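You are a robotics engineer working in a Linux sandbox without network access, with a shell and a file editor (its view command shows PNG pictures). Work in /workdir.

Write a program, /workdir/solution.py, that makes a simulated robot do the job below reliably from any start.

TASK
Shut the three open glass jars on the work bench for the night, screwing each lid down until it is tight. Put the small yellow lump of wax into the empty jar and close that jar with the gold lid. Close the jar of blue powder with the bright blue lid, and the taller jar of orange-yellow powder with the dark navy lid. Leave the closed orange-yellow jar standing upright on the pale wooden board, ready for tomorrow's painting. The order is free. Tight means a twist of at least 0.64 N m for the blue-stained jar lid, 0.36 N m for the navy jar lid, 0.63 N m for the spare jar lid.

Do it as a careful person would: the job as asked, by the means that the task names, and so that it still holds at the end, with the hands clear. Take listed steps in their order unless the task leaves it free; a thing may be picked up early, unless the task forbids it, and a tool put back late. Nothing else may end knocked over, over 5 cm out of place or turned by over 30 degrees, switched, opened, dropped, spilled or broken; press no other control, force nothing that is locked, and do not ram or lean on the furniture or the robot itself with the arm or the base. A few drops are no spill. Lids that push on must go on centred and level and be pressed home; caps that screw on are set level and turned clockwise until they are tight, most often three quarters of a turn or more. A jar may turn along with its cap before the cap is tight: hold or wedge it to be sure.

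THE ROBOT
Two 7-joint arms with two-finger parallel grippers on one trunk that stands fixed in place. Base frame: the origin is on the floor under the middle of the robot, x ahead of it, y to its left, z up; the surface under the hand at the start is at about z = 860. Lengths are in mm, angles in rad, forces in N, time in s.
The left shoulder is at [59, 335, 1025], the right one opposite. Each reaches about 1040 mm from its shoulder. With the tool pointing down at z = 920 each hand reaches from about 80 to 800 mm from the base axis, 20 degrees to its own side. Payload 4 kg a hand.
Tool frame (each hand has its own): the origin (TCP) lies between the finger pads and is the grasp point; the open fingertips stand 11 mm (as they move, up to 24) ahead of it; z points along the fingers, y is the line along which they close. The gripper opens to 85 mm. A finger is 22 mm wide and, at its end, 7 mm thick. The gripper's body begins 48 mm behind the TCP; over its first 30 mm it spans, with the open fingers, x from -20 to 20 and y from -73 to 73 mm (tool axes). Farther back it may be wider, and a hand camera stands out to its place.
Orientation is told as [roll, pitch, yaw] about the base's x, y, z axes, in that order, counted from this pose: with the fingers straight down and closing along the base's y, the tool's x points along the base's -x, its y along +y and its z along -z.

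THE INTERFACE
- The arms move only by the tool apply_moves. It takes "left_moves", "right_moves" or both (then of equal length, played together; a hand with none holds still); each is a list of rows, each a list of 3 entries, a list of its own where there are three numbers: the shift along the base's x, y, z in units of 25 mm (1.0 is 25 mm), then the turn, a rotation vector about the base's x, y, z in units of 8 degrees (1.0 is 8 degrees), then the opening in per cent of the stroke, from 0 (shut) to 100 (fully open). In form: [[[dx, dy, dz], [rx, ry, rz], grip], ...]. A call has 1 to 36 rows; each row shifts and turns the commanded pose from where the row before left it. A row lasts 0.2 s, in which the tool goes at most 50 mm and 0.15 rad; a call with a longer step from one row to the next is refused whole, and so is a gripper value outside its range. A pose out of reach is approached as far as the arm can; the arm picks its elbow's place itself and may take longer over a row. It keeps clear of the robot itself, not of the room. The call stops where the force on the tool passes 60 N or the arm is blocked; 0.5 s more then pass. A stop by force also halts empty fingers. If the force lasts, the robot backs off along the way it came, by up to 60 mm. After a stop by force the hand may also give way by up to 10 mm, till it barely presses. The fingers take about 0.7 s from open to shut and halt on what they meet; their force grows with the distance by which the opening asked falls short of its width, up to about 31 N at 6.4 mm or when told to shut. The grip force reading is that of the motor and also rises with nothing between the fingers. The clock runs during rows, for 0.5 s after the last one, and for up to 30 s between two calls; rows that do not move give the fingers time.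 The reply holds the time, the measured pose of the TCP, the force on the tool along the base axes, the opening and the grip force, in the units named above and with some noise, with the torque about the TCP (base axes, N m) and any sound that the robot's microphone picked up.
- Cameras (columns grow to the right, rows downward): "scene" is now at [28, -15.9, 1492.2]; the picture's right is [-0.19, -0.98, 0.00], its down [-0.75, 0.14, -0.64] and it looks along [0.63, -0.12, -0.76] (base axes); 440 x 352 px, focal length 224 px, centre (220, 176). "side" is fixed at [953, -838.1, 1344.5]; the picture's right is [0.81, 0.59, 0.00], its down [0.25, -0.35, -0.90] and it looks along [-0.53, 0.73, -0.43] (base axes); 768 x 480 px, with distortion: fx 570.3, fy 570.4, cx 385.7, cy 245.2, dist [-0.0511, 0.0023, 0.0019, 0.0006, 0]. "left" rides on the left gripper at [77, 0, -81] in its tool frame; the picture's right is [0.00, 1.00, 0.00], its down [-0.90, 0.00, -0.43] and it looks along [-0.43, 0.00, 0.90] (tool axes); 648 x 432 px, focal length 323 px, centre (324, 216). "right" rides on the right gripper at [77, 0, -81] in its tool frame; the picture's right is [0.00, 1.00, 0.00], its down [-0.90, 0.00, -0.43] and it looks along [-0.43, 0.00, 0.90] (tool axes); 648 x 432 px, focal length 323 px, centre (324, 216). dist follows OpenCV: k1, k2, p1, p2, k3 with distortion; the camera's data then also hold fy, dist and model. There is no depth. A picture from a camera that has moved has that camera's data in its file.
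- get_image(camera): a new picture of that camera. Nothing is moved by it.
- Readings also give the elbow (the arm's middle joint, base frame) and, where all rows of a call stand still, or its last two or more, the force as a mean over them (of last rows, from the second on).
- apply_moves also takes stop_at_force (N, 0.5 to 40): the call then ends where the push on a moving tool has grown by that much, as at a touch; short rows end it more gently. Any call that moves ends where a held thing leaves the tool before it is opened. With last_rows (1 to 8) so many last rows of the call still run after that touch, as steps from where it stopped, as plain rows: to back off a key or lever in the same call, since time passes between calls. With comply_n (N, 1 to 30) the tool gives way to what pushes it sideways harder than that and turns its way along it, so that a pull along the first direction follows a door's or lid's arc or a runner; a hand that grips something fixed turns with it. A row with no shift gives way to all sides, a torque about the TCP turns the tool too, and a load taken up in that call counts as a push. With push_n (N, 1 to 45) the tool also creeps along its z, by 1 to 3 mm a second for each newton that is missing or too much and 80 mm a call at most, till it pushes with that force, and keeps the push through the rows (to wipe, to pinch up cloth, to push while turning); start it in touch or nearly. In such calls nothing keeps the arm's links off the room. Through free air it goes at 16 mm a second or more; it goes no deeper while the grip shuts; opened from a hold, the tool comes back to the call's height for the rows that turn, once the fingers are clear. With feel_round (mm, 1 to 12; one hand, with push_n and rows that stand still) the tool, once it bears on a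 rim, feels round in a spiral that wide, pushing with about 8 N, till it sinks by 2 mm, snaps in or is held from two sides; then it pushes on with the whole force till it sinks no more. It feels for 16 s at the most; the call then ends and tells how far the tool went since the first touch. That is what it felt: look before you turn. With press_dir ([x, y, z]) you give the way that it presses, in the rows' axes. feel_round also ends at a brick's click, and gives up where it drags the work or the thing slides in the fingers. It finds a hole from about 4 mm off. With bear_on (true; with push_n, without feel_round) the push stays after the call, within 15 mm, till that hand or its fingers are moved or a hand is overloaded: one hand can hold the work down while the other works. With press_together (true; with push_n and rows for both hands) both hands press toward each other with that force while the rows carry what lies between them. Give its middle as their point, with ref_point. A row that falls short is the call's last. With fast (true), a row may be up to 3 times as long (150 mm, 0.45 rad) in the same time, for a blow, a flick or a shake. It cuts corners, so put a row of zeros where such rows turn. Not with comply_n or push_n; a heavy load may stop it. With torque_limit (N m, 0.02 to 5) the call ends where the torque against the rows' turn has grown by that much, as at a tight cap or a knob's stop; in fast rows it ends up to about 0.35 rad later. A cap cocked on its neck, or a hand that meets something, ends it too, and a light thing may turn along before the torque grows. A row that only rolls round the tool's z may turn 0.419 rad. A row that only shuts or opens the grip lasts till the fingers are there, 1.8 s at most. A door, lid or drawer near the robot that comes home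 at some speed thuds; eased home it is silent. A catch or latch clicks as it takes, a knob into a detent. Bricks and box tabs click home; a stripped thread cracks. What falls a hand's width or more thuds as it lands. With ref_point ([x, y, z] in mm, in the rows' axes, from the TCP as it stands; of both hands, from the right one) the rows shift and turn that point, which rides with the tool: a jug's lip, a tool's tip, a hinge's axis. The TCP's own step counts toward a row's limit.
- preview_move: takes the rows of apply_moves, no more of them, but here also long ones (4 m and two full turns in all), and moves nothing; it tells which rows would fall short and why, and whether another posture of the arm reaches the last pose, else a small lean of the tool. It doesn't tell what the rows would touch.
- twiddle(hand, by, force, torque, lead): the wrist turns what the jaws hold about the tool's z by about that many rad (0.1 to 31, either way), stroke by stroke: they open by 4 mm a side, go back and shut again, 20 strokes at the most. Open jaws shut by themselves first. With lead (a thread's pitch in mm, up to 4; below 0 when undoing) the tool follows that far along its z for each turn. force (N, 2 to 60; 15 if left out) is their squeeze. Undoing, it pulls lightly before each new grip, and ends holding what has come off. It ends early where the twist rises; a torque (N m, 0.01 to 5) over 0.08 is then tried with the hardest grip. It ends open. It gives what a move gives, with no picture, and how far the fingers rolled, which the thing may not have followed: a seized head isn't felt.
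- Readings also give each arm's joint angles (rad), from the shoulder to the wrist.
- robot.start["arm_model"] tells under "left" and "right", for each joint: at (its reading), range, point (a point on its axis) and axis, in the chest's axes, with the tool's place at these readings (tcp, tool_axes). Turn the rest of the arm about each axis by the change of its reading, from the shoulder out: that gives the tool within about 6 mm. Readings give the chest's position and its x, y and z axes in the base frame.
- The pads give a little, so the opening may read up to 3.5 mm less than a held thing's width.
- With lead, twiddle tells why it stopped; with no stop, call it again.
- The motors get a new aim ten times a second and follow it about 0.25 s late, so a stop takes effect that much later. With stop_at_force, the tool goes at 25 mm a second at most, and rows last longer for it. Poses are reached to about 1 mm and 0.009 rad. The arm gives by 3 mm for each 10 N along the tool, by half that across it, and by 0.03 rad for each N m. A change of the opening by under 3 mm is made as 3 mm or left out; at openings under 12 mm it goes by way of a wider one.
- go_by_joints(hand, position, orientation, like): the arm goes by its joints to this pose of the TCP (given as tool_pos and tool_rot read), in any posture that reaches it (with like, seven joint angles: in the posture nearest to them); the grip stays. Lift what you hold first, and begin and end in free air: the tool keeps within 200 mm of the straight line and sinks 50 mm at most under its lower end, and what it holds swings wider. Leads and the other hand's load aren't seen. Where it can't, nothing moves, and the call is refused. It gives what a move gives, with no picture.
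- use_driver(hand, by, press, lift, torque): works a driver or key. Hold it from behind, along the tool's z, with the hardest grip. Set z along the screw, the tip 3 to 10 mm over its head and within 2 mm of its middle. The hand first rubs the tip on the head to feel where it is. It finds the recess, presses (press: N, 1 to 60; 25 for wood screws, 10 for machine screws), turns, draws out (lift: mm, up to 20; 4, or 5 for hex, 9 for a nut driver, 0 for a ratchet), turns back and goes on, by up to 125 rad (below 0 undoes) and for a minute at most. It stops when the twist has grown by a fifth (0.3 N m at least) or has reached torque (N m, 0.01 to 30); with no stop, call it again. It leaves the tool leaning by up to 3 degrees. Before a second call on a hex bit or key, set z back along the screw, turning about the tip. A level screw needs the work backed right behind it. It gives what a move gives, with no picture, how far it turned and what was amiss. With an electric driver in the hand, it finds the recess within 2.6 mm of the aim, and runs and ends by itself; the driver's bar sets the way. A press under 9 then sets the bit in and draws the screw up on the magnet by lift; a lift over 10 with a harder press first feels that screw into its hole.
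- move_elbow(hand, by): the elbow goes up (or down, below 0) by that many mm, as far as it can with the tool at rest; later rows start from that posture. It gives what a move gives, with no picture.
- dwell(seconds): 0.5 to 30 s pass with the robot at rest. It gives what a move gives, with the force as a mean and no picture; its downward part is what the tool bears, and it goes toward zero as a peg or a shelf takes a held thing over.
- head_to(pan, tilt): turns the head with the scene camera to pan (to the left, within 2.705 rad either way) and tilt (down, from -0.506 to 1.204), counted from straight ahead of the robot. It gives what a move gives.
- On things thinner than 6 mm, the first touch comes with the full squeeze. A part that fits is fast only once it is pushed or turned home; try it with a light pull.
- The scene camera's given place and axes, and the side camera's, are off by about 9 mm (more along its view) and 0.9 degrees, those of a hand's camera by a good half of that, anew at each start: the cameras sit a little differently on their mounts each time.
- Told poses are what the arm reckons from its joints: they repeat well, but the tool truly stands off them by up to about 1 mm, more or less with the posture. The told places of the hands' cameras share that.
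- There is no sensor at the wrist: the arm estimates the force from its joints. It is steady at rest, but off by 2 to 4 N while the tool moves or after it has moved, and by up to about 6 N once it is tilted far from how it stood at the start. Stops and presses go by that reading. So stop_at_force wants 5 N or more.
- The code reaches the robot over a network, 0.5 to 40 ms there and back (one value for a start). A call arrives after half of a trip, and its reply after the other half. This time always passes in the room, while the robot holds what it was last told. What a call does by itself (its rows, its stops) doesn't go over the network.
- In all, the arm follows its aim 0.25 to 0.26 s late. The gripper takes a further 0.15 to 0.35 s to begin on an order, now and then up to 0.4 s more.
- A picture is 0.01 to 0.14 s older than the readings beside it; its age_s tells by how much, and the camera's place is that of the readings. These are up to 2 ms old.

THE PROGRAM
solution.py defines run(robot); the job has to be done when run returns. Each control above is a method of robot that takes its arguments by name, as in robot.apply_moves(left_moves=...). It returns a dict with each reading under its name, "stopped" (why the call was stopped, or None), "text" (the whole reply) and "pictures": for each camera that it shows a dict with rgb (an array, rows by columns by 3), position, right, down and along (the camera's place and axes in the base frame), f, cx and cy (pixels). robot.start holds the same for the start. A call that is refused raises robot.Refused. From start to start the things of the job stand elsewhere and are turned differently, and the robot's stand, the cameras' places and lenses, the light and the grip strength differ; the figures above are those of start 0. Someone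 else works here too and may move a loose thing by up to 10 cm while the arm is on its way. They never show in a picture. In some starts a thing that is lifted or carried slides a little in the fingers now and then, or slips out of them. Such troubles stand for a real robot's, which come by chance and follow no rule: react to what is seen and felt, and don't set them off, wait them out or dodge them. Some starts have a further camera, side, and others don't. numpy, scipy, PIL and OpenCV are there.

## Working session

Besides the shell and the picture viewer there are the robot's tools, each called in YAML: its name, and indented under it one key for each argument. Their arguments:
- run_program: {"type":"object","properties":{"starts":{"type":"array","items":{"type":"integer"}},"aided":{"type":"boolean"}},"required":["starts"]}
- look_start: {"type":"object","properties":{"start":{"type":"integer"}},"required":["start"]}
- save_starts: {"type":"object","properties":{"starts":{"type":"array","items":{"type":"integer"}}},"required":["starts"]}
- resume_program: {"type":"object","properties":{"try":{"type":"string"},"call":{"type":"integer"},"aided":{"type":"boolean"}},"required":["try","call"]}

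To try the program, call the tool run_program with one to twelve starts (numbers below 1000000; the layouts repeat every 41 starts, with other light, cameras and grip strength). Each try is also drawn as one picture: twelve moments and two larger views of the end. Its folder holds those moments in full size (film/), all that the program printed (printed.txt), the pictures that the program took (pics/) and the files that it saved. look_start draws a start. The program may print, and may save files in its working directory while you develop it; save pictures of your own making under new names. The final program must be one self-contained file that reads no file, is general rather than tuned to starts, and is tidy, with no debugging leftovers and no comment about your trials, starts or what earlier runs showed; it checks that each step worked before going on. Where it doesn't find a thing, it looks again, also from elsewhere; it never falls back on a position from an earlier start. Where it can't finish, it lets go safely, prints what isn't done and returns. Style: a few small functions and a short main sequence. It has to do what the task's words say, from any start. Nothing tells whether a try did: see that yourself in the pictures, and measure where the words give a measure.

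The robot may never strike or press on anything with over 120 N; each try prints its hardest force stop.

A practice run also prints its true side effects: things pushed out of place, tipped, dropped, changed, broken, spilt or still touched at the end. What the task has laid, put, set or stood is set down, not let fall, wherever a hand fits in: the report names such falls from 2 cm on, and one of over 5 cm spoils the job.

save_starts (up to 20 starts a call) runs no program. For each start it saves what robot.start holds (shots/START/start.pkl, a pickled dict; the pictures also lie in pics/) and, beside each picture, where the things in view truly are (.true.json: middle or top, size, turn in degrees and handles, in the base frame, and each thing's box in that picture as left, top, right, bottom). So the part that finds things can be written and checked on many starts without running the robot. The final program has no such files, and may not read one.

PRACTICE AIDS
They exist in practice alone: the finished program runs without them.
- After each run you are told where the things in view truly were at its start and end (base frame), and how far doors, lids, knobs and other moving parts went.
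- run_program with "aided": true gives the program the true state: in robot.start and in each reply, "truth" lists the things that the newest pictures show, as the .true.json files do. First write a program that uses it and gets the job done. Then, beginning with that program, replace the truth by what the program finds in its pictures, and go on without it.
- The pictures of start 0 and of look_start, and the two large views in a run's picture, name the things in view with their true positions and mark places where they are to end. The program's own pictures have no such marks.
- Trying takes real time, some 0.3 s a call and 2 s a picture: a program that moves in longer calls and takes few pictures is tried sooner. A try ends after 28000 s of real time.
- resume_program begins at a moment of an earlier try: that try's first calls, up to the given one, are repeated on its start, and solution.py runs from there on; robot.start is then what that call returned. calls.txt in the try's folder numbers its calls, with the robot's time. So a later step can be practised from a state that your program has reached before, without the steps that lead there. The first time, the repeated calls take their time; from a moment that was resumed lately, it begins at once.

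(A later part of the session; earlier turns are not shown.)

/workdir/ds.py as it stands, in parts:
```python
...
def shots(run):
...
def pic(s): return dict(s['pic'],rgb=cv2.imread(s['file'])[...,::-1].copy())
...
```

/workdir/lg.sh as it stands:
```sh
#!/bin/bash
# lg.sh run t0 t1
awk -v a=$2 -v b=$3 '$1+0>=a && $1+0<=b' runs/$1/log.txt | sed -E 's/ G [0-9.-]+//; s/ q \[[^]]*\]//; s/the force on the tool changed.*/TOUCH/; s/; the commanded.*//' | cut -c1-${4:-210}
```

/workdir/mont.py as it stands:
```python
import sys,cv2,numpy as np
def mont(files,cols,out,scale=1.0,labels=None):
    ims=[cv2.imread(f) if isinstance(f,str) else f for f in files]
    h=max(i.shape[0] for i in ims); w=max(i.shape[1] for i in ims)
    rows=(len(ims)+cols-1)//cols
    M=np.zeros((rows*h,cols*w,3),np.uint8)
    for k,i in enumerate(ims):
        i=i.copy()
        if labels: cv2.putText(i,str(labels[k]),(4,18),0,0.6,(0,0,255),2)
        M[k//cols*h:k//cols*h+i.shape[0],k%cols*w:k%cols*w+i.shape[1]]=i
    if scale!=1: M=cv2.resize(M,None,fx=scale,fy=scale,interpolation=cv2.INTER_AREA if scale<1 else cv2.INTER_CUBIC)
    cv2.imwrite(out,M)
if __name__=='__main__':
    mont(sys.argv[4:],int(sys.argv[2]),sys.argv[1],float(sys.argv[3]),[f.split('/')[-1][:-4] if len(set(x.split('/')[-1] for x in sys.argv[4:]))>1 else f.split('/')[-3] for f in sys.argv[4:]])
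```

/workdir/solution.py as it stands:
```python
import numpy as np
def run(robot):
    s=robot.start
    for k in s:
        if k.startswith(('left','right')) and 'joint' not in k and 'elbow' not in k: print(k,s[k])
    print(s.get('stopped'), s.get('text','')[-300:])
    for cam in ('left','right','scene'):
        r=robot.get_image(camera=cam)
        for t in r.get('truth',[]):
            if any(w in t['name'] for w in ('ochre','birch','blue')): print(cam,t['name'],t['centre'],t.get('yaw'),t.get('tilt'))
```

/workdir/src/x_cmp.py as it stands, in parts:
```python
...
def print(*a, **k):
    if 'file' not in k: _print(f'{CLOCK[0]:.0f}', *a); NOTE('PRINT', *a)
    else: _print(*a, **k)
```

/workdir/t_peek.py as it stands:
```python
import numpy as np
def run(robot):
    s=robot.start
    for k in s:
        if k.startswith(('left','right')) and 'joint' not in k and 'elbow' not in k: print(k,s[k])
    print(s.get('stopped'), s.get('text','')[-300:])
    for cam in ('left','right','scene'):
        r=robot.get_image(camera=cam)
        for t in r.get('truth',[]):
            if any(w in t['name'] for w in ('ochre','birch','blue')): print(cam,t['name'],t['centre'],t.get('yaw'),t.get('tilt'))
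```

```bash
cd /workdir; awk '$2>470 && $2<900 {printf "%s:%s:%s ", $1,$2,substr($4,1,2)}' runs/040_start300/calls.txt; echo; ./lg.sh 041_start300 520 612 150 | grep -v "~"| head -60
```

```text
247:470.9:ap 248:471.8:ap 249:472.7:ap 250:473.6:ap 251:474.3:ap 252:475.0:ap 253:477.5:ap 254:479.0:ap 255:480.3:ap 256:481.4:ap 257:481.4:ge 258:488.2:go 259:488.2:ge 260:489.4:ap 261:489.4:ge 262:492.9:ap 263:494.4:ap 264:496.7:ap 265:497.8:ap 266:498.6:ap 267:499.3:ap 268:501.7:ap 269:503.2:ap 270:504.4:ap 271:505.6:ap 272:505.6:ge 273:509.1:go 274:513.6:go 275:513.6:ge 276:515.0:ap 277:515.0:ge 278:519.2:ap 279:521.4:ap 280:521.5:ge 281:529.4:go 282:529.4:ge 283:531.0:ap 284:531.0:ge 285:534.4:ap 286:535.1:ap 287:536.8:ap 288:539.2:ap 289:540.5:ap 290:542.4:ap 291:543.1:ap 292:543.2:ge 293:544.3:ap 294:544.4:ge 295:547.0:ap 296:548.3:ap 297:548.3:ge 298:550.9:ap 299:552.8:ap 300:556.5:ap 301:557.2:ap 302:558.9:ap 303:562.4:ap 304:563.5:ap 305:564.6:ap 306:565.7:ap 307:566.9:ap 308:568.0:ap 309:569.1:ap 310:570.2:ap 311:571.3:ap 312:572.4:ap 313:573.5:ap 314:574.6:ap 315:575.7:ap 316:576.8:ap 317:578.0:ap 318:579.1:ap 319:580.2:ap 320:581.3:ap 321:582.4:ap 322:583.5:ap 323:584.6:ap 324:585.7:ap 325:586.8:ap 326:587.9:ap 327:589.4:ap 328:593.3:ap 329:594.0:ap 330:596.1:ap 331:597.0:ap 332:598.9:ap 333:600.0:ap 334:601.1:ap 335:602.2:ap 336:603.3:ap 337:604.4:ap 338:605.5:ap 339:606.6:ap 340:607.8:ap 341:608.9:ap 342:610.0:ap 343:611.1:ap 344:612.2:ap 345:613.3:ap 346:614.4:ap 347:615.5:ap 348:616.6:ap 349:617.7:ap 350:618.8:ap 351:620.0:ap 352:621.1:ap 353:622.2:ap 354:623.3:ap 355:624.4:ap 356:625.5:ap 357:626.6:ap 358:627.7:ap 359:628.8:ap 360:629.9:ap 361:631.0:ap 362:632.6:ap 363:633.8:ap 364:634.9:ap 365:636.0:ap 366:639.9:ap 367:640.8:ap 368:642.0:ap 369:642.7:ap 370:648.2:go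 371:649.5:ap 372:651.0:ap 373:652.3:ap 374:653.6:ap 375:657.9:go 376:660.1:go 377:660.1:ge 378:663.0:go 379:663.0:ge 380:669.7:go 381:669.7:ge 382:677.2:go 383:677.2:ge 384:680.6:go 385:680.6:ge 386:690.1:go 387:690.1:ge 388:698.1:go 389:698.1:ge 390:701.6:go 391:701.6:ge 392:710.3:go 393:714.1:go 394:714.1:ge 395:716.5:go 396:716.5:ge 397:720.7:go 398:720.7:ge 399:725.3:go 400:725.3:ge 401:730.7:go 402:730.7:ge 403:740.5:go 404:740.5:ge 405:747.9:go 406:747.9:ge 407:751.6:go 408:751.6:ge 409:758.7:go 410:767.1:go 411:767.1:ge 412:768.5:ap 413:768.5:ge 414:772.5:ap 415:774.5:ap 416:774.5:ge 417:782.5:go 418:783.6:ap 419:785.1:ap 420:787.4:ap 421:788.1:ap 422:790.1:ap 423:791.1:ap 424:792.2:ap 425:793.3:ap 426:794.4:ap 427:795.5:ap 428:796.6:ap 429:797.7:ap 430:798.8:ap 431:799.9:ap 432:801.0:ap 433:802.1:ap 434:803.3:ap 435:804.4:ap 436:805.5:ap 437:806.6:ap 438:807.7:ap 439:808.8:ap 440:809.9:ap 441:811.0:ap 442:812.1:ap 443:813.2:ap 444:814.4:ap 445:815.5:ap 446:816.6:ap 447:817.7:ap 448:818.8:ap 449:819.9:ap 450:821.0:ap 451:822.1:ap 452:823.2:ap 453:824.3:ap 454:825.4:ap 455:826.5:ap 456:828.3:ap 457:829.4:ap 458:831.0:ap 459:834.1:ap 460:835.0:ap 461:836.1:ap 462:836.8:ap 463:842.4:go 464:843.5:ap 465:844.5:ap 466:846.0:ap 467:847.1:ap 468:848.5:ap 469:852.9:go 470:854.8:go 471:854.8:ge 472:857.2:go 473:857.2:ge 474:861.4:go 475:861.4:ge 476:865.9:go 477:865.9:ge 478:871.4:go 479:871.4:ge 480:881.1:go 481:881.1:ge 482:888.5:go 483:888.5:ge 484:892.4:go 485:892.4:ge 486:899.5:go 
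 522.6 r go_by 0 [680.8, 90.2, 1069.4] [90.0, 77.0] gap 85.1 F [-0.6, -0.6, 2.6] 
 522.6   LOC spot blue jar | blue jar [679.1, 191.4, 860.0] fit 0.95 err [-0.9, 2.4, 0.0]
 524.2 r apply 4 [679.1, 145.6, 978.5] [90.0, 77.0] gap 85.1 F [0.1, -0.5, 1.7] 
 524.2   LOC spot blue jar | blue jar [679.1, 190.7, 860.0] fit 0.9 err [-0.9, 1.7, 0.0]
 528.2 r apply 17 [679.2, 186.5, 908.8] [90.0, 77.0] gap 85.1 F [1.0, -1.4, 0.6] 
 529.9 r apply 3 [679.3, 186.4, 909.1] [90.0, 77.0] gap 66.4 F [0.7, -1.1, 0.6] 
 529.9   LOC rim blue jar | blue jar [678.8, 190.4, 860.0] fit 0.9 err [-1.2, 0.4, 0.0]
 538.4 l go_by 0 [530.1, 251.4, 1070.1] [100.0, -0.0] gap 85.1 F [-0.3, -0.5, 1.1] 
 538.4   LOC spot bright blue lid | bright blue lid [530.8, 250.6, 860.0] fit 0.95 err [0.8, 0.6, 0.0]
 540.0 l apply 5 [530.6, 250.0, 949.1] [100.0, 1.0] gap 85.1 F [0.4, 1.8, 1.2] 
 540.0   LOC spot bright blue lid | bright blue lid [530.6, 249.5, 860.0] fit 0.97 err [0.6, -0.5, 0.0]
 543.5 l apply 14 [531.0, 250.0, 879.0] [100.0, -0.0] gap 85.1 F [-0.2, -0.9, 0.6] 
 544.2 l apply 1 [530.6, 250.1, 880.3] [100.0, -0.0] gap 85.1 F [-0.3, -0.7, 1.0] 
 545.9 l apply 3 [530.7, 249.2, 880.2] [100.0, -0.0] gap 62.1 F [0.4, -0.7, 1.4] 
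 548.4 l apply 2 [529.9, 249.6, 904.8] [100.0, -0.0] gap 62.1 F [1.2, 0.0, 0.7] 
 549.7 l apply 4 [545.8, 242.7, 986.0] [99.0, -0.0] gap 62.1 F [0.7, -0.4, -0.3] 
 551.6 l apply 7 [679.1, 190.6, 985.4] [90.0, 0.0] gap 62.1 F [0.7, -2.2, -1.0] 
 552.4 l apply 1 [678.8, 191.0, 981.0] [90.0, -0.0] gap 62.1 F [0.1, -1.4, -0.5] 
 552.4   LID bright blue lid vs seat [-0.8, 1.1, 19.6] lean [0.1, 0.6] agree 0.9 err [-1.0, 0.5, -0.1] (17.0, -83.0, [679.0, 191.0, 966.0], 1, [680.0,
 553.5 l apply 3 [679.6, 189.6, 969.8] [90.0, -0.0] gap 62.1 F [1.8, 0.6, 0.8] 
 553.5   LID bright blue lid vs seat [-0.0, -0.2, 8.1] lean [0.2, 0.5] agree 0.97 err [-1.3, 1.2, -0.6] (16.0, -83.0, [680.0, 189.0, 955.0], 1, [680.0
 556.4 l apply 11 [679.8, 189.7, 961.4] [90.0, 0.0] gap 62.1 F [0.7, -0.4, -0.2] stopped in row 11 (left hand): TOUCH
 557.7 l apply 4 [679.8, 189.6, 961.4] [90.0, 0.0] gap 62.1 F [-0.2, -0.2, 5.0] 
 557.7   LID bright blue lid vs seat [0.2, -0.2, -0.8] lean [-0.1, -0.0] agree 0.97 err [-1.0, 1.2, -0.5] (16.0, -83.0, [680.0, 189.0, 946.0], 0, [680
 560.3 l apply 10 [679.4, 189.7, 959.6] [44.0, 0.0] gap 62.1 F [-1.3, 0.3, 4.7] 
 562.2 l apply 3 [679.4, 189.7, 959.6] [44.0, 0.0] gap 74.4 F [0.4, 0.0, 0.1] 
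 565.9 l apply 16 [679.3, 188.8, 951.1] [136.0, -0.0] gap 74.4 F [-1.0, 0.5, 0.1] 
 566.6 l apply 1 [679.5, 190.1, 951.9] [136.0, -0.0] gap 74.4 F [-0.8, 0.7, 0.2] 
 566.6   TW -0.24 (62.0, -83.0, [680.0, 190.0, 945.0], 0, [680.0, 190.0, 903.0])
 568.6 l apply 3 [679.5, 190.3, 952.3] [136.0, -0.0] gap 60.8 F [-0.7, 0.0, 0.9] 
 572.6 l apply 11 [680.0, 190.3, 951.4] [110.0, 0.0] gap 60.8 F [-0.2, 0.2, 0.9] stopped in row 10 (left hand): the torque grew by the amount asked
 573.7 l apply 3 [680.4, 190.7, 951.5] [108.0, 0.0] gap 60.8 F [-0.1, 0.4, 1.6] 
 573.7   TW 0.32 (89.0, -84.0, [680.0, 190.0, 944.0], 0, [680.0, 190.0, 903.0])
 574.8 l apply 3 [680.5, 190.7, 951.4] [105.0, 0.0] gap 60.8 F [2.0, -0.7, 1.2] 
 574.8   TW 0.4 (92.0, -84.0, [680.0, 190.0, 944.0], 0, [680.0, 190.0, 903.0])
 575.9 l apply 3 [680.5, 190.8, 951.3] [102.0, 0.0] gap 60.8 F [2.0, -1.1, 1.0] 
 575.9   TW 0.42 (95.0, -84.0, [680.0, 190.0, 944.0], 0, [680.0, 190.0, 903.0])
 577.0 l apply 3 [680.4, 190.8, 951.3] [100.0, -0.0] gap 60.8 F [0.4, -1.5, 1.8] 
 577.0   TW 0.52 (97.0, -84.0, [680.0, 190.0, 944.0], 0, [680.0, 190.0, 903.0])
 578.9 l apply 3 [680.0, 191.1, 951.4] [98.0, -0.0] gap 60.8 F [0.1, -1.7, 0.8] 
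 578.9   TW 0.6 (99.0, -84.0, [680.0, 190.0, 944.0], 0, [680.0, 190.0, 903.0])
 580.0 l apply 3 [679.9, 190.0, 951.5] [96.0, -0.0] gap 60.8 F [-0.2, -2.8, -0.8] 
 580.0   TW 0.16 (98.0, -87.0, [680.0, 189.0, 944.0], 0, [680.0, 189.0, 903.0])
 581.1 l apply 3 [680.4, 190.7, 951.4] [93.0, -0.0] gap 60.8 F [0.9, -2.0, -0.2] 
 581.1   TW 0.16 (99.0, -89.0, [680.0, 190.0, 944.0], 0, [680.0, 189.0, 903.0])
 582.2 l apply 3 [680.3, 190.5, 951.4] [91.0, -0.0] gap 60.8 F [1.8, -1.9, -0.6] 
 582.2   TW 0.62 (99.0, -91.0, [680.0, 189.0, 944.0], 0, [680.0, 189.0, 903.0])
 583.3 l apply 3 [680.2, 190.2, 951.8] [89.0, 0.0] gap 60.8 F [2.3, -0.9, 0.2] 
 583.3   TW 0.46 (100.0, -92.0, [680.0, 189.0, 944.0], 0, [680.0, 189.0, 904.0])
 584.4 l apply 3 [680.2, 190.3, 951.6] [87.0, 0.0] gap 60.8 F [1.6, -2.2, 0.2] 
 584.4   TW 0.53 (102.0, -92.0, [680.0, 189.0, 944.0], 0, [680.0, 189.0, 904.0])
 585.5 l apply 3 [680.0, 190.3, 951.2] [85.0, 0.0] gap 60.8 F [1.7, -2.0, 0.5] 
 585.5   TW 0.52 (104.0, -92.0, [680.0, 189.0, 944.0], 0, [680.0, 189.0, 903.0])
 586.6 l apply 3 [680.0, 190.7, 951.6] [83.0, -0.0] gap 60.8 F [0.6, -2.6, -0.2] 
 586.6   TW 0.62 (106.0, -92.0, [680.0, 190.0, 944.0], 0, [680.0, 189.0, 904.0])
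 587.7 l apply 3 [680.0, 190.4, 951.1] [81.0, -0.0] gap 60.8 F [1.5, -2.4, 0.1] 
 587.7   TW 0.74 (107.0, -93.0, [680.0, 189.0, 943.0], 0, [680.0, 189.0, 903.0])
 588.8 l apply 3 [680.4, 190.9, 951.4] [79.0, 0.0] gap 61.1 F [2.2, -0.1, 0.3] 
 588.8   TW 0.72 (107.0, -93.0, [680.0, 188.0, 944.0], 0, [680.0, 188.0, 903.0])
 589.9 l apply 3 [680.3, 191.1, 951.5] [76.0, 0.0] gap 61.6 F [2.9, 0.9, -0.7] 
```

```bash
cd /workdir; cat ds.py; python - <<'E'
from ds import *
L=shots('runs/041_start306'); s=[x for x in L if abs(x['t']-192)<0.3][0]; print(s['tag'],s.keys())
ims=[cv2.cvtColor(pic(s)['rgb'],cv2.COLOR_RGB2BGR)]
import glob
for r in ('042','043'): ims.append(cv2.imread(sorted(glob.glob(f'runs/{r}_start304/pics/*right.png'))[-1]))
mont(ims,3,'v/a.png',0.8)
E
```

```text
import os,time,sys,glob,pickle,json,cv2,numpy as np
from mont import mont
import types
def build(parts=('a_head','b_arm','c_see','d_plan','e_job')):
    m=types.ModuleType('S'); sys.modules['S']=m
    exec(compile(''.join(open(f'/workdir/src/{p}.py').read() for p in parts),'S','exec'),m.__dict__); return m
S=build()
TN = {'wax': 'wax lump', 'board': 'birch painting panel', 'orange-yellow jar': 'ochre pigment jar', 'blue jar': 'blue pigment jar', 'empty jar': 'spare jar', 'navy lid': 'navy jar lid', 'bright blue lid': 'blue-stained jar lid', 'gold lid': 'spare jar lid'}
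HT={'wax':10,'board':18,'orange-yellow jar':116,'blue jar':86,'empty jar':86}
def shots(run):
    L=pickle.load(open(f'{run}/shots.pkl','rb'))
    F=sorted(f for f in glob.glob(f'{run}/pics/*.png') if not os.path.basename(f).startswith('000_'))
    if len(F)!=len(L): print('count',run,len(F),len(L))
    last={s['side']:s['mount'] for s in L}
    for s,f in zip(L,F):
        s['file']=f; s['run']=run
        if s['tag']=='survey': s['mount']=last[s['side']]
    return L[:len(F)]
def pic(s): return dict(s['pic'],rgb=cv2.imread(s['file'])[...,::-1].copy())
def view(s): return S.View(pic(s),s['mount'])
def tp(s,name):
    t=s['truth'][TN[name]]; return np.r_[t['centre'][:2],t['centre'][2]-HT.get(name,10)/2]
def scene():
    class R: start=pickle.load(open('/workdir/shots/0/start.pkl','rb'))
    return S.Scene(R)
lid navy lid dict_keys(['tag', 'side', 'pic', 'mount', 'truth', 'pose', 'gap', 't', 'file', 'run'])
```

View /workdir/v/a.png

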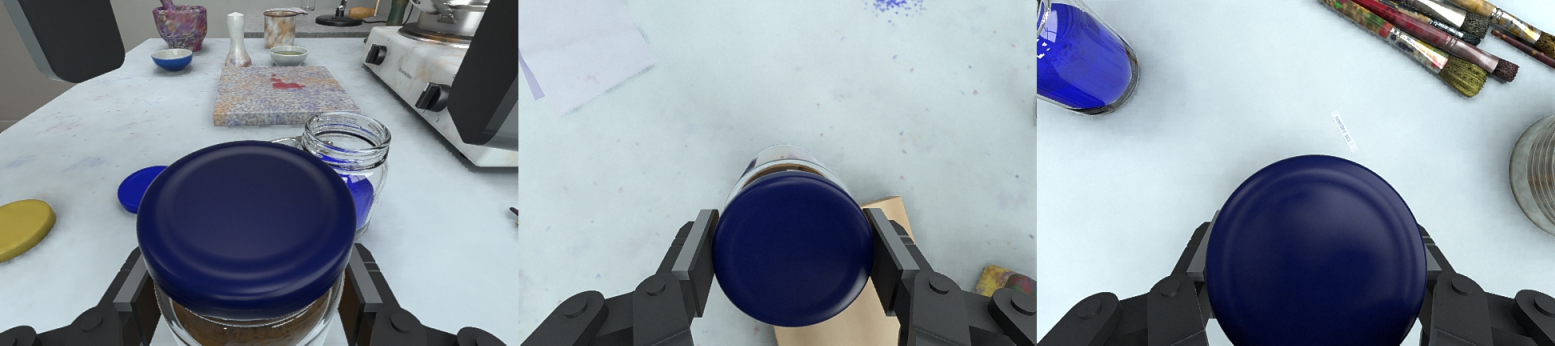

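```bash
cd /workdir; cat tw.py; ./lg.sh 041_start300 589 612 150 | grep -v "~" | grep -v "l apply"; cp t_peek.py solution.py; sed -i "s/('ochre','birch','blue')/('blue',)/; s/for cam in ('left','right','scene')/for cam in ('right',)/" solution.py; sed -i "s/ and 'joint' not in k and 'elbow' not in k//" solution.py
```

```text
import sys,re
for r in sys.argv[1:]:
    o=[];last=None
    for l in open(r+'/log.txt'):
        m=re.search(r'TW (\S+) (?:\((\S+), (\S+), \[.*?, (\S+)\])?',l)
        g=re.search(r' l apply (\d+) \[.*?\] \[(\S+), .*gap (\S+)',l)
        if g: last=g
        if m:
            if not o: s=float(m.group(1)); a0=float(m.group(2) or 0); j0=float(m.group(3) or 0); h0=float(last.group(2)); o=[f'{r[5:]} t{l.split()[0]} slack {s}:']
            else: o.append(f"{float(m.group(1))-s:.2f}"+(f"@{(float(m.group(2))-a0)%360:.0f}" if m.group(2) else '')); je=float(m.group(3) or 0); gp=last.group(3); h=float(last.group(2))
        elif o and (('LID' in l) or (g and float(g.group(3))>70)): print(*o,f'| hand {h0-h:.0f} jar {je-j0:.0f} gap {gp}'); o=[]
 589.9   TW 0.56 (106.0, -93.0, [680.0, 188.0, 943.0], 0, [680.0, 188.0, 903.0])
 591.0   TW 0.5 (107.0, -92.0, [680.0, 189.0, 943.0], 0, [680.0, 188.0, 903.0])
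 592.2   TW 0.38 (107.0, -92.0, [680.0, 189.0, 943.0], 0, [680.0, 188.0, 903.0])
 593.3   TW 0.27 (107.0, -92.0, [680.0, 189.0, 943.0], 0, [680.0, 188.0, 903.0])
 594.4   TW 0.17 (107.0, -92.0, [680.0, 188.0, 943.0], 0, [680.0, 188.0, 903.0])
 595.5   TW 0.12 (107.0, -92.0, [680.0, 189.0, 943.0], 0, [680.0, 188.0, 903.0])
 596.6   TW 0.1 (107.0, -92.0, [680.0, 189.0, 943.0], 0, [680.0, 189.0, 903.0])
 597.7   TW 0.23 (106.0, -93.0, [680.0, 189.0, 943.0], 0, [680.0, 189.0, 903.0])
 598.8   TW 0.62 (107.0, -93.0, [680.0, 189.0, 943.0], 0, [680.0, 189.0, 903.0])
 599.9   TW 0.68 (107.0, -93.0, [680.0, 188.0, 943.0], 0, [680.0, 188.0, 903.0])
 601.0   TW 0.55 (107.0, -93.0, [679.0, 188.0, 943.0], 0, [679.0, 188.0, 903.0])
 602.1   TW 0.42 (107.0, -93.0, [679.0, 188.0, 943.0], 0, [679.0, 188.0, 903.0])
 603.2   TW 0.4 (107.0, -93.0, [679.0, 188.0, 943.0], 0, [679.0, 188.0, 903.0])
 604.4   TW 0.3 (107.0, -93.0, [680.0, 188.0, 943.0], 0, [680.0, 188.0, 903.0])
 605.5   TW 0.21 (107.0, -93.0, [680.0, 189.0, 943.0], 0, [680.0, 189.0, 903.0])
 608.8   LID bright blue lid vs seat [0.1, -1.8, -3.8] lean [0.0, -0.6] agree 0.98 err [-1.1, 0.6, -0.5] (107.0, -92.0, [680.0, 188.0, 943.0], 0, [680
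 608.8 PRINT The bright blue lid is tight: 0.98 N m felt, 0.64 N m wanted.
```

resume_program:
  try: "040_start300"
  call: 297
  aided: true

```text
start 300: the program ran to its end; ended at 548 s after 1 calls; force stops 0; side effects: blue jar is still touched; blue jar/cap is still touched; picture: runs/044_start300/film.png
truly, at the start (base frame, mm): wax lump middle [408.0, -344.0, 865.0], turned -19.0 degrees; spare jar middle [324.0, 57.0, 903.0], turned -59.0 degrees; blue pigment jar middle [644.0, 208.0, 903.0], turned -83.0 degrees; ochre pigment jar middle [614.0, 95.0, 918.0], turned -63.0 degrees; birch painting panel middle [862.0, -416.0, 869.0], turned -101.0 degrees; navy jar lid middle [490.0, -50.0, 865.0], turned -90.0 degrees; white tissue middle [647.0, -174.0, 861.0], its own corners [[618.0, -100.0, 861.0], [577.0, -212.0, 860.0], [675.0, -248.0, 860.0], [716.0, -136.0, 862.0]], 100% lying open; lilac tissue middle [649.0, -153.0, 860.0], its own corners [[627.0, -76.0, 860.0], [576.0, -185.0, 860.0], [671.0, -229.0, 860.0], [722.0, -121.0, 860.0]], 100% lying open; spare jar lid middle [430.0, 200.0, 865.0], turned -90.0 degrees; pencil middle [671.0, -92.0, 863.0], turned 157.0 degrees; dried dye root middle [635.0, 94.0, 952.0], turned -93.0 degrees; blue-stained jar lid middle [530.0, 250.0, 865.0], turned -90.0 degrees
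truly, at the end (base frame, mm): wax lump middle [336.0, 56.0, 870.0], turned -57.0 degrees; spare jar middle [325.0, 57.0, 903.0], turned -76.0 degrees; blue pigment jar middle [679.0, 189.0, 903.0], turned -82.0 degrees; ochre pigment jar middle [866.0, -421.0, 936.0], turned -63.0 degrees; birch painting panel middle [862.0, -416.0, 869.0], turned -101.0 degrees; blue-stained jar lid middle [679.0, 189.0, 946.0], turned -90.0 degrees; pigment spoon middle [650.0, 325.0, 867.0], turned 5.0 degrees; wide bristle brush middle [857.0, 100.0, 865.0], turned -83.0 degrees; thin wooden brush middle [873.0, 115.0, 863.0], turned -75.0 degrees; purple flat brush middle [880.0, 123.0, 865.0], turned -74.0 degrees; red flat brush middle [872.0, 82.0, 865.0], turned -78.0 degrees; right hot plate heat dial middle [849.0, 375.0, 903.0], turned to 210.0 degrees (shut 210.0, open 0.0); wooden bristle brush middle [909.0, 101.0, 865.0], turned -80.0 degrees; pencil middle [671.0, -92.0, 863.0], turned 157.0 degrees; granite grinding slab middle [665.0, 485.0, 870.0], turned -87.0 degrees; tin of yellow wax middle [861.0, -92.0, 918.0], turned -90.0 degrees
truly, parts that move: right hot plate heat dial turns from 210 (shut) to 0 (open) degrees: 210 at the start, 210 to 210 on the way, 210 at the end; left hot plate heat dial turns from 210 (shut) to 0 (open) degrees: 210 at the start, 210 to 210 on the way, 210 at the end; timer dial turns from 0 (shut) to 355 (open) degrees: 0 at the start, 0 to 0 on the way, 0 at the end
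left_tool_pos [679.5, 188.3, 960.7]
left_tool_rot [0.002, -0.002, -1.567]
left_wrist_force [1.3, -0.6, 4.9]
left_torque [0.12, 0.1, -0.03]
left_finger_gap 60.8
left_grip_force 21.0
left_joint angles [0.23, 0.871, 0.024, 0.784, -0.021, 1.487, -1.787]
left_elbow [374.1, 262.2, 1296.0]
right_tool_pos [679.2, 186.7, 909.1]
right_tool_rot [0.024, 1.345, -1.546]
right_wrist_force [-0.9, 0.1, 2.6]
right_torque [-0.52, 0.0, 0.25]
right_finger_gap 66.4
right_grip_force 20.4
right_joint angles [0.295, 1.25, -0.098, 0.939, -1.492, 1.122, 2.152]
right_elbow [443.0, -218.9, 1158.0]
None taken
right blue pigment jar [679.0, 189.0, 903.0] -82.0 0
right blue-stained jar lid [679.0, 189.0, 946.0] -90.0 0
```

resume_program:
  try: "040_start300"
  call: 366
  aided: true

```text
start 300: the program ran to its end; ended at 640 s after 1 calls; force stops 0; side effects: blue jar is still touched; picture: runs/045_start300/film.png
truly, at the start (base frame, mm): wax lump middle [408.0, -344.0, 865.0], turned -19.0 degrees; spare jar middle [324.0, 57.0, 903.0], turned -59.0 degrees; blue pigment jar middle [644.0, 208.0, 903.0], turned -83.0 degrees; ochre pigment jar middle [614.0, 95.0, 918.0], turned -63.0 degrees; birch painting panel middle [862.0, -416.0, 869.0], turned -101.0 degrees; navy jar lid middle [490.0, -50.0, 865.0], turned -90.0 degrees; white tissue middle [647.0, -174.0, 861.0], its own corners [[618.0, -100.0, 861.0], [577.0, -212.0, 860.0], [675.0, -248.0, 860.0], [716.0, -136.0, 862.0]], 100% lying open; lilac tissue middle [649.0, -153.0, 860.0], its own corners [[627.0, -76.0, 860.0], [576.0, -185.0, 860.0], [671.0, -229.0, 860.0], [722.0, -121.0, 860.0]], 100% lying open; spare jar lid middle [430.0, 200.0, 865.0], turned -90.0 degrees; pencil middle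 [671.0, -92.0, 863.0], turned 157.0 degrees; dried dye root middle [635.0, 94.0, 952.0], turned -93.0 degrees; blue-stained jar lid middle [530.0, 250.0, 865.0], turned -90.0 degrees
truly, at the end (base frame, mm): spare jar middle [325.0, 57.0, 903.0], turned -76.0 degrees; blue pigment jar middle [680.0, 174.0, 904.0], turned -125.0 degrees; ochre pigment jar middle [866.0, -421.0, 936.0], turned -63.0 degrees; birch painting panel middle [862.0, -416.0, 869.0], turned -101.0 degrees; blue-stained jar lid middle [679.0, 173.0, 944.0], turned 137.0 degrees; pigment spoon middle [650.0, 325.0, 867.0], turned 5.0 degrees; wide bristle brush middle [857.0, 100.0, 865.0], turned -83.0 degrees; thin wooden brush middle [873.0, 115.0, 863.0], turned -75.0 degrees; purple flat brush middle [880.0, 123.0, 865.0], turned -74.0 degrees; red flat brush middle [872.0, 82.0, 865.0], turned -78.0 degrees; right hot plate heat dial middle [849.0, 375.0, 903.0], turned to 210.0 degrees (shut 210.0, open 0.0); wooden bristle brush middle [909.0, 101.0, 865.0], turned -80.0 degrees; pencil middle [671.0, -92.0, 863.0], turned 157.0 degrees; granite grinding slab middle [665.0, 485.0, 870.0], turned -87.0 degrees; tin of yellow wax middle [861.0, -92.0, 918.0], turned -90.0 degrees; lilac tissue middle [649.0, -153.0, 860.0], its own corners [[627.0, -76.0, 860.0], [576.0, -185.0, 860.0], [671.0, -229.0, 860.0], [722.0, -121.0, 860.0]], 100% lying open
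truly, parts that move: right hot plate heat dial turns from 210 (shut) to 0 (open) degrees: 210 at the start, 210 to 210 on the way, 210 at the end
left_tool_pos [688.3, 188.6, 953.7]
left_tool_rot [-0.005, -0.002, -2.428]
left_wrist_force [1.2, 0.1, -1.1]
left_mean force [-0.03, -1.39, -1.7]
left_torque [0.05, 0.21, 0.01]
left_finger_gap 85.1
left_grip_force 0.1
left_joint angles [0.195, 0.911, -0.079, 0.726, 0.063, 1.51, -0.96]
left_elbow [387.0, 271.0, 1283.1]
right_tool_pos [679.9, 187.4, 908.4]
right_tool_rot [0.005, 1.344, -1.579]
right_wrist_force [-1.5, 0.7, 0.3]
right_mean force [-1.73, 1.19, 0.56]
right_torque [-0.23, -0.02, -0.2]
right_finger_gap 66.9
right_grip_force 20.2
right_joint angles [0.295, 1.243, -0.103, 0.958, -1.503, 1.107, 2.161]
right_elbow [442.0, -218.9, 1161.0]
left joints allow a turn about the tool's z of [4.189, -2.269]
None  angles: [0.295, 1.243, -0.103, 0.958, -1.503, 1.107, 2.161]
right_elbow: [442.0, -218.9, 1161.0]
left joints allow a turn about the tool's z of: [4.189, -2.269]
chest position: [0.1, -0.1, 1024.7]
chest axes: [[1.0, 0.0, -0.0001], [0.0, 1.0, 0.0], [0.0001, 0.0, 1.0]]
head pan, tilt: [-0.051, 0.939]
right blue pigment jar [680.0, 174.0, 904.0] -125.0 2
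right blue-stained jar lid [679.0, 173.0, 944.0] 137.0 2
```

```bash
cd /workdir; python tw.py runs/041_start30* runs/034_start2{06,09,12,17} | cut -c1-400; for r in runs/03[34]_* runs/041_*; do python - $r <<'E'
import sys,re
r=sys.argv[1]; G=[];o=[];seat=None
for l in open(r+'/log.txt'):
    m=re.search(r' G ([\d.]+)',l)
    if m: G.append(float(m.group(1)))
    m=re.search(r'LID (\w+).*vs seat \[\S+ \S+ (\S+)\].*\((\S+), (\S+), \[',l)
    if m: cur=(m.group(1),float(m.group(3)),float(m.group(4)))
    if ' l apply 10 ' in l and 'cur' in dir(): seat=cur
    m=re.search(r'PRINT The (\w+).*tight: (\S+)',l)
    if m: o.append(f"{m.group(1)} {(cur[1]-seat[1])%360:.0f}deg jar{(cur[2]-seat[2]+180)%360-180:.0f} {m.group(2)}")
import numpy as np
print(r[5:],'G',np.percentile(G,90),' | '.join(o))
E
done
```

```text
041_start300 t167.5 slack -0.06: 0.21@34 0.30@37 0.36@39 0.35@41 0.48@44 0.46@46 0.47@45 0.34@46 0.22@46 0.26@46 0.44@46 0.37@46 0.50@46 0.48@46 0.76@46 0.48@46 0.54@46 0.54@46 0.28@46 0.34@45 0.28@45 0.06@45 0.36@46 0.60@46 0.74@45 0.62@45 | hand 92 jar -3 gap 62.7
041_start300 t410.6 slack -0.01: 0.22@30 0.54@31 0.60@34 0.65@36 0.74@38 0.70@39 0.67@41 0.65@43 0.75@45 0.56@45 0.21@45 0.12@45 0.27@45 0.34@44 0.85@45 0.76@45 0.53@44 0.60@44 0.40@45 0.46@45 0.32@45 0.41@45 0.31@45 0.53@44 | hand 92 jar -18 gap 60.5
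041_start300 t566.6 slack -0.24: 0.56@27 0.64@30 0.66@33 0.76@35 0.84@37 0.40@36 0.40@37 0.86@37 0.70@38 0.77@40 0.76@42 0.86@44 0.98@45 0.96@45 0.80@44 0.74@45 0.62@45 0.51@45 0.41@45 0.36@45 0.34@45 0.47@44 0.86@45 0.92@45 0.79@45 0.66@45 0.64@45 0.54@45 0.45@45 | hand 95 jar -10 gap 62.1
041_start304 t169.3 slack -0.3: 0.25@33 0.32@36 0.26@38 0.37@42 0.29@42 0.48@45 0.64@46 1.05@45 | hand 50 jar -5 gap 62.6
041_start304 t369.4 slack -0.26: 0.46@33 0.46@34 0.56@37 0.26@38 0.60@38 0.65@41 0.66@43 0.44@45 0.95@44 0.67@45 0.66@45 0.52@45 0.48@44 0.58@44 0.60@45 0.68@45 0.88@45 1.02@45 1.12@45 | hand 77 jar -9 gap 60.8
041_start304 t631.4 slack -0.24: 0.36@26 0.34@27 0.50@30 0.59@33 0.49@36 0.72@38 0.63@38 0.46@38 0.34@37 0.26@37 0.74@39 0.74@41 0.71@42 0.69@45 0.86@44 0.99@45 0.84@45 0.89@45 0.83@45 0.72@45 0.67@45 0.43@45 0.19@45 0.81@44 1.00@45 1.06@44 | hand 84 jar -21 gap 61.2
041_start306 t166.6 slack 0.26: 0.20@33 0.38@36 0.45@38 0.44@40 0.40@42 0.28@44 0.64@44 0.56@44 0.48@45 0.22@45 0.34@45 0.55@44 0.78@44 0.62@45 0.91@45 | hand 63 jar -4 gap 62.4
041_start306 t341.4 slack 0.01: 0.93@1 | hand 2 jar -2 gap 62.4
041_start306 t533.2 slack 0.01: 0.44@26 0.46@29 0.57@32 0.69@35 0.76@36 0.62@38 0.85@41 0.71@43 0.75@45 0.92@45 0.75@45 0.61@45 0.69@44 0.54@44 0.59@44 0.65@45 0.73@44 0.97@44 1.10@45 0.95@44 | hand 71 jar -2 gap 61.3
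041_start306 t660.9 slack 0.12: 0.40@32 0.52@35 0.52@38 0.52@39 0.36@39 0.30@39 -0.09@38 0.55@40 0.53@43 0.65@44 0.82@45 0.72@45 0.88@45 0.72@44 0.68@45 0.47@45 0.56@45 1.12@45 1.14@45 | hand 78 jar -15 gap 61.3
034_start206 t192.3 slack 0.06: 0.28@34 0.38@37 0.38@38 0.44@40 0.32@42 0.32@45 0.67@45 0.62@45 0.58@45 0.57@45 0.46@45 0.65@45 0.64@45 0.63@45 0.76@45 1.00@45 | hand 66 jar -1 gap 62.5
034_start206 t379.9 slack 0.02: 0.52@32 0.36@35 0.43@36 0.71@38 0.66@40 0.72@42 0.68@44 0.80@45 0.84@45 0.45@45 0.91@45 0.50@45 0.41@45 0.24@45 0.72@45 1.04@45 1.03@45 0.88@45 0.68@45 0.55@45 0.43@45 0.35@45 0.44@45 0.44@45 0.72@45 0.86@45 | hand 94 jar -18 gap 60.5
034_start206 t650.6 slack 0.08: 0.38@27 0.48@30 0.54@32 0.52@35 0.18@36 0.24@36 0.74@37 0.77@39 0.82@41 0.82@43 0.79@45 0.98@44 1.09@45 1.27@45 | hand 58 jar -4 gap 61.2
034_start209 t201.0 slack 0.15: 0.15@33 0.19@36 0.15@39 0.27@41 0.24@44 0.65@44 0.43@45 0.63@45 0.62@44 0.54@44 0.50@44 0.42@45 0.47@45 0.45@45 0.62@45 0.69@45 0.85@44 | hand 69 jar -6 gap 62.4
034_start209 t1242.8 slack -0.06: 0.58@33 0.61@35 0.63@38 0.74@40 0.74@42 0.79@44 0.74@45 0.66@44 0.53@44 0.58@44 0.08@44 0.78@44 0.86@44 1.01@45 0.96@45 0.86@45 0.68@44 0.66@45 0.70@44 0.97@44 1.29@45 | hand 77 jar -15 gap 60.8
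034_start209 t1387.5 slack -0.3: 0.48@30 0.56@33 0.60@35 0.75@38 0.75@39 0.74@41 0.79@43 0.84@44 0.73@44 0.66@45 0.56@45 0.45@44 0.56@45 1.10@45 1.23@45 | hand 63 jar -3 gap 60.5
034_start212 t194.7 slack 0.15: 0.20@33 0.15@36 0.16@39 0.33@42 0.42@45 0.73@45 1.10@45 | hand 48 jar -2 gap 63.2
034_start212 t684.0 slack 0.1: 0.46@26 0.47@29 0.48@32 0.62@34 0.36@37 0.60@40 0.68@43 0.65@45 1.05@45 1.32@45 | hand 50 jar -5 gap 61.6
034_start212 t962.9 slack 0.06: 0.49@32 0.63@35 0.68@38 0.75@40 0.76@42 0.74@43 0.79@45 0.62@45 0.46@45 0.26@44 0.82@45 0.93@44 0.88@44 0.78@44 0.65@44 0.71@44 0.70@44 0.66@45 1.12@44 1.32@45 | hand 75 jar -14 gap 60.8
034_start217 t189.2 slack -0.13: 0.14@25 0.15@28 0.31@30 0.31@33 0.31@36 0.48@39 0.41@41 0.47@43 0.53@43 1.11@44 | hand 47 jar -2 gap 63.6
034_start217 t384.3 slack -0.04: 0.20@26 0.23@28 0.34@30 0.38@32 0.40@35 0.54@37 0.49@40 0.54@43 0.76@45 1.03@44 1.15@44 | hand 51 jar -4 gap 60.5
034_start217 t500.8 slack -0.15: 0.42@34 0.48@36 0.57@38 0.63@41 0.67@44 0.83@46 0.69@45 0.51@45 0.96@46 1.37@45 | hand 55 jar -9 gap 60.8
033_start10 G 31.0 navy 90deg jar0 0.85 | gold 89deg jar-11 1.17 | bright 90deg jar-16 1.12
033_start19 G 27.9 navy 91deg jar0 0.87 | gold 90deg jar0 1.22 | bright 90deg jar-14 1.17
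033_start34 G 23.0 navy 89deg jar-1 0.67 | gold 90deg jar-13 0.98 | bright 90deg jar-20 1.03
033_start36 G 34.9 navy 90deg jar0 0.92 | gold 90deg jar-1 1.23 | bright 90deg jar-4 1.17
033_start39 G 28.0 navy 90deg jar0 0.83 | gold 89deg jar-12 0.94 | bright 90deg jar-8 1.18
033_start40 G 41.8 navy 89deg jar0 1.09 | gold 90deg jar0 1.36 | bright 90deg jar-1 1.02
034_start206 G 24.8 navy 91deg jar0 0.99 | gold 90deg jar-17 1.03 | bright 91deg jar-2 1.27
034_start209 G 28.9 navy 91deg jar-4 0.86 | gold 91deg jar-13 1.29 | bright 90deg jar-2 1.23
034_start212 G 34.9 navy 90deg jar0 1.10 | gold 90deg jar-3 1.32 | bright 90deg jar-12 1.31
034_start217 G 43.8 navy 89deg jar-1 1.11 | gold 89deg jar-2 1.15 | bright 90deg jar-7 1.37
034_start220 G 37.9 navy 90deg jar-3 0.83 | gold 90deg jar-12 1.22 | bright 90deg jar-1 1.35
034_start223 G 38.87 navy 90deg jar-12 0.79 | gold 91deg jar-3 1.22 | bright 90deg jar-1 1.26
034_start226 G 24.1 navy 90deg jar-1 0.79 | gold 91deg jar0 1.03 | bright 90deg jar-5 0.95
034_start229 G 24.97 navy 91deg jar0 1.13 | gold 90deg jar-3 1.05 | bright 89deg jar-11 0.98
034_start232 G 35.9 navy 90deg jar-7 0.87 | gold 105deg jar-1 1.19 | bright 90deg jar0 1.40
034_start235 G 26.9 navy 89deg jar0 0.94 | gold 89deg jar-17 1.10 | bright 89deg jar-19 1.08
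034_start241 G 33.9 navy 89deg jar0 0.98 | gold 91deg jar-4 1.11 | bright 90deg jar-4 1.24
034_start243 G 21.1 navy 90deg jar-1 0.80 | gold 89deg jar-5 0.79 | bright 105deg jar-12 0.97
041_start300 G 21.0 navy 90deg jar-2 0.77 | gold 90deg jar-17 0.85 | bright 91deg jar-9 0.98
041_start304 G 30.9 navy 90deg jar-3 1.05 | gold 91deg jar-7 1.12 | bright 90deg jar-19 1.05
041_start306 G 27.9 navy 90deg jar-3 0.93 | gold 90deg jar0 1.10 | bright 90deg jar-13 1.15
```

resume_program:
  try: "040_start300"
  call: 364
  aided: true

```text
start 300: the program ran to its end; ended at 635 s after 1 calls; force stops 0; side effects: blue jar is still touched; blue jar/cap is still touched; picture: runs/046_start300/film.png
truly, at the start (base frame, mm): wax lump middle [408.0, -344.0, 865.0], turned -19.0 degrees; spare jar middle [324.0, 57.0, 903.0], turned -59.0 degrees; blue pigment jar middle [644.0, 208.0, 903.0], turned -83.0 degrees; ochre pigment jar middle [614.0, 95.0, 918.0], turned -63.0 degrees; birch painting panel middle [862.0, -416.0, 869.0], turned -101.0 degrees; navy jar lid middle [490.0, -50.0, 865.0], turned -90.0 degrees; white tissue middle [647.0, -174.0, 861.0], its own corners [[618.0, -100.0, 861.0], [577.0, -212.0, 860.0], [675.0, -248.0, 860.0], [716.0, -136.0, 862.0]], 100% lying open; lilac tissue middle [649.0, -153.0, 860.0], its own corners [[627.0, -76.0, 860.0], [576.0, -185.0, 860.0], [671.0, -229.0, 860.0], [722.0, -121.0, 860.0]], 100% lying open; spare jar lid middle [430.0, 200.0, 865.0], turned -90.0 degrees; pencil middle [671.0, -92.0, 863.0], turned 157.0 degrees; dried dye root middle [635.0, 94.0, 952.0], turned -93.0 degrees; blue-stained jar lid middle [530.0, 250.0, 865.0], turned -90.0 degrees
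truly, at the end (base frame, mm): spare jar middle [325.0, 57.0, 903.0], turned -76.0 degrees; blue pigment jar middle [673.0, 178.0, 904.0], turned -126.0 degrees; ochre pigment jar middle [866.0, -421.0, 936.0], turned -63.0 degrees; birch painting panel middle [862.0, -416.0, 869.0], turned -101.0 degrees; blue-stained jar lid middle [672.0, 177.0, 945.0], turned 137.0 degrees; pigment spoon middle [650.0, 325.0, 867.0], turned 5.0 degrees; wide bristle brush middle [857.0, 100.0, 865.0], turned -83.0 degrees; thin wooden brush middle [873.0, 115.0, 863.0], turned -75.0 degrees; purple flat brush middle [880.0, 123.0, 865.0], turned -74.0 degrees; red flat brush middle [872.0, 82.0, 865.0], turned -78.0 degrees; right hot plate heat dial middle [849.0, 375.0, 903.0], turned to 210.0 degrees (shut 210.0, open 0.0); wooden bristle brush middle [909.0, 101.0, 865.0], turned -80.0 degrees; pencil middle [671.0, -92.0, 863.0], turned 157.0 degrees; granite grinding slab middle [665.0, 485.0, 870.0], turned -87.0 degrees; tin of yellow wax middle [861.0, -92.0, 918.0], turned -90.0 degrees; lilac tissue middle [649.0, -153.0, 860.0], its own corners [[627.0, -76.0, 860.0], [576.0, -185.0, 860.0], [671.0, -229.0, 860.0], [722.0, -121.0, 860.0]], 100% lying open
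truly, parts that move: right hot plate heat dial turns from 210 (shut) to 0 (open) degrees: 210 at the start, 210 to 210 on the way, 210 at the end
left_tool_pos [683.3, 189.1, 955.2]
left_tool_rot [0.004, 0.011, -2.358]
left_wrist_force [12.2, -0.2, -0.8]
left_mean force [11.94, -0.35, 0.19]
left_torque [-0.04, -0.21, 0.54]
left_finger_gap 59.5
left_grip_force 20.4
left_joint angles [0.201, 0.878, -0.066, 0.787, 0.059, 1.468, -1.031]
left_elbow [378.0, 271.0, 1294.1]
right_tool_pos [673.6, 191.4, 908.7]
right_tool_rot [0.05, 1.342, -1.541]
right_wrist_force [-12.3, 0.3, 2.2]
right_mean force [-12.01, 0.46, 2.02]
right_torque [-0.24, -0.63, -0.49]
right_finger_gap 66.9
right_grip_force 20.4
right_joint angles [0.3, 1.225, -0.112, 1.0, -1.518, 1.082, 2.199]
right_elbow [439.0, -217.9, 1168.0]
left joints allow a turn about the tool's z of [4.363, -2.269]
None ight_joint angles: [0.3, 1.225, -0.112, 1.0, -1.518, 1.082, 2.199]
right_elbow: [439.0, -217.9, 1168.0]
left joints allow a turn about the tool's z of: [4.363, -2.269]
chest position: [-0.0, -0.1, 1024.7]
chest axes: [[1.0, 0.0, 0.0], [0.0, 1.0, 0.0], [0.0, 0.0, 1.0]]
head pan, tilt: [-0.051, 0.939]
right blue pigment jar [673.0, 178.0, 904.0] -126.0 3
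right blue-stained jar lid [672.0, 177.0, 945.0] 137.0 3
```

```bash
cd /workdir; python - <<'E'
from mont import mont
import glob
f=[sorted(glob.glob(f'runs/{r}_start300/pics/*right.png'))[-1] for r in ('044','046','045')]
mont(f,3,'v/a.png',0.8)
E
```

```text
(no output)
```

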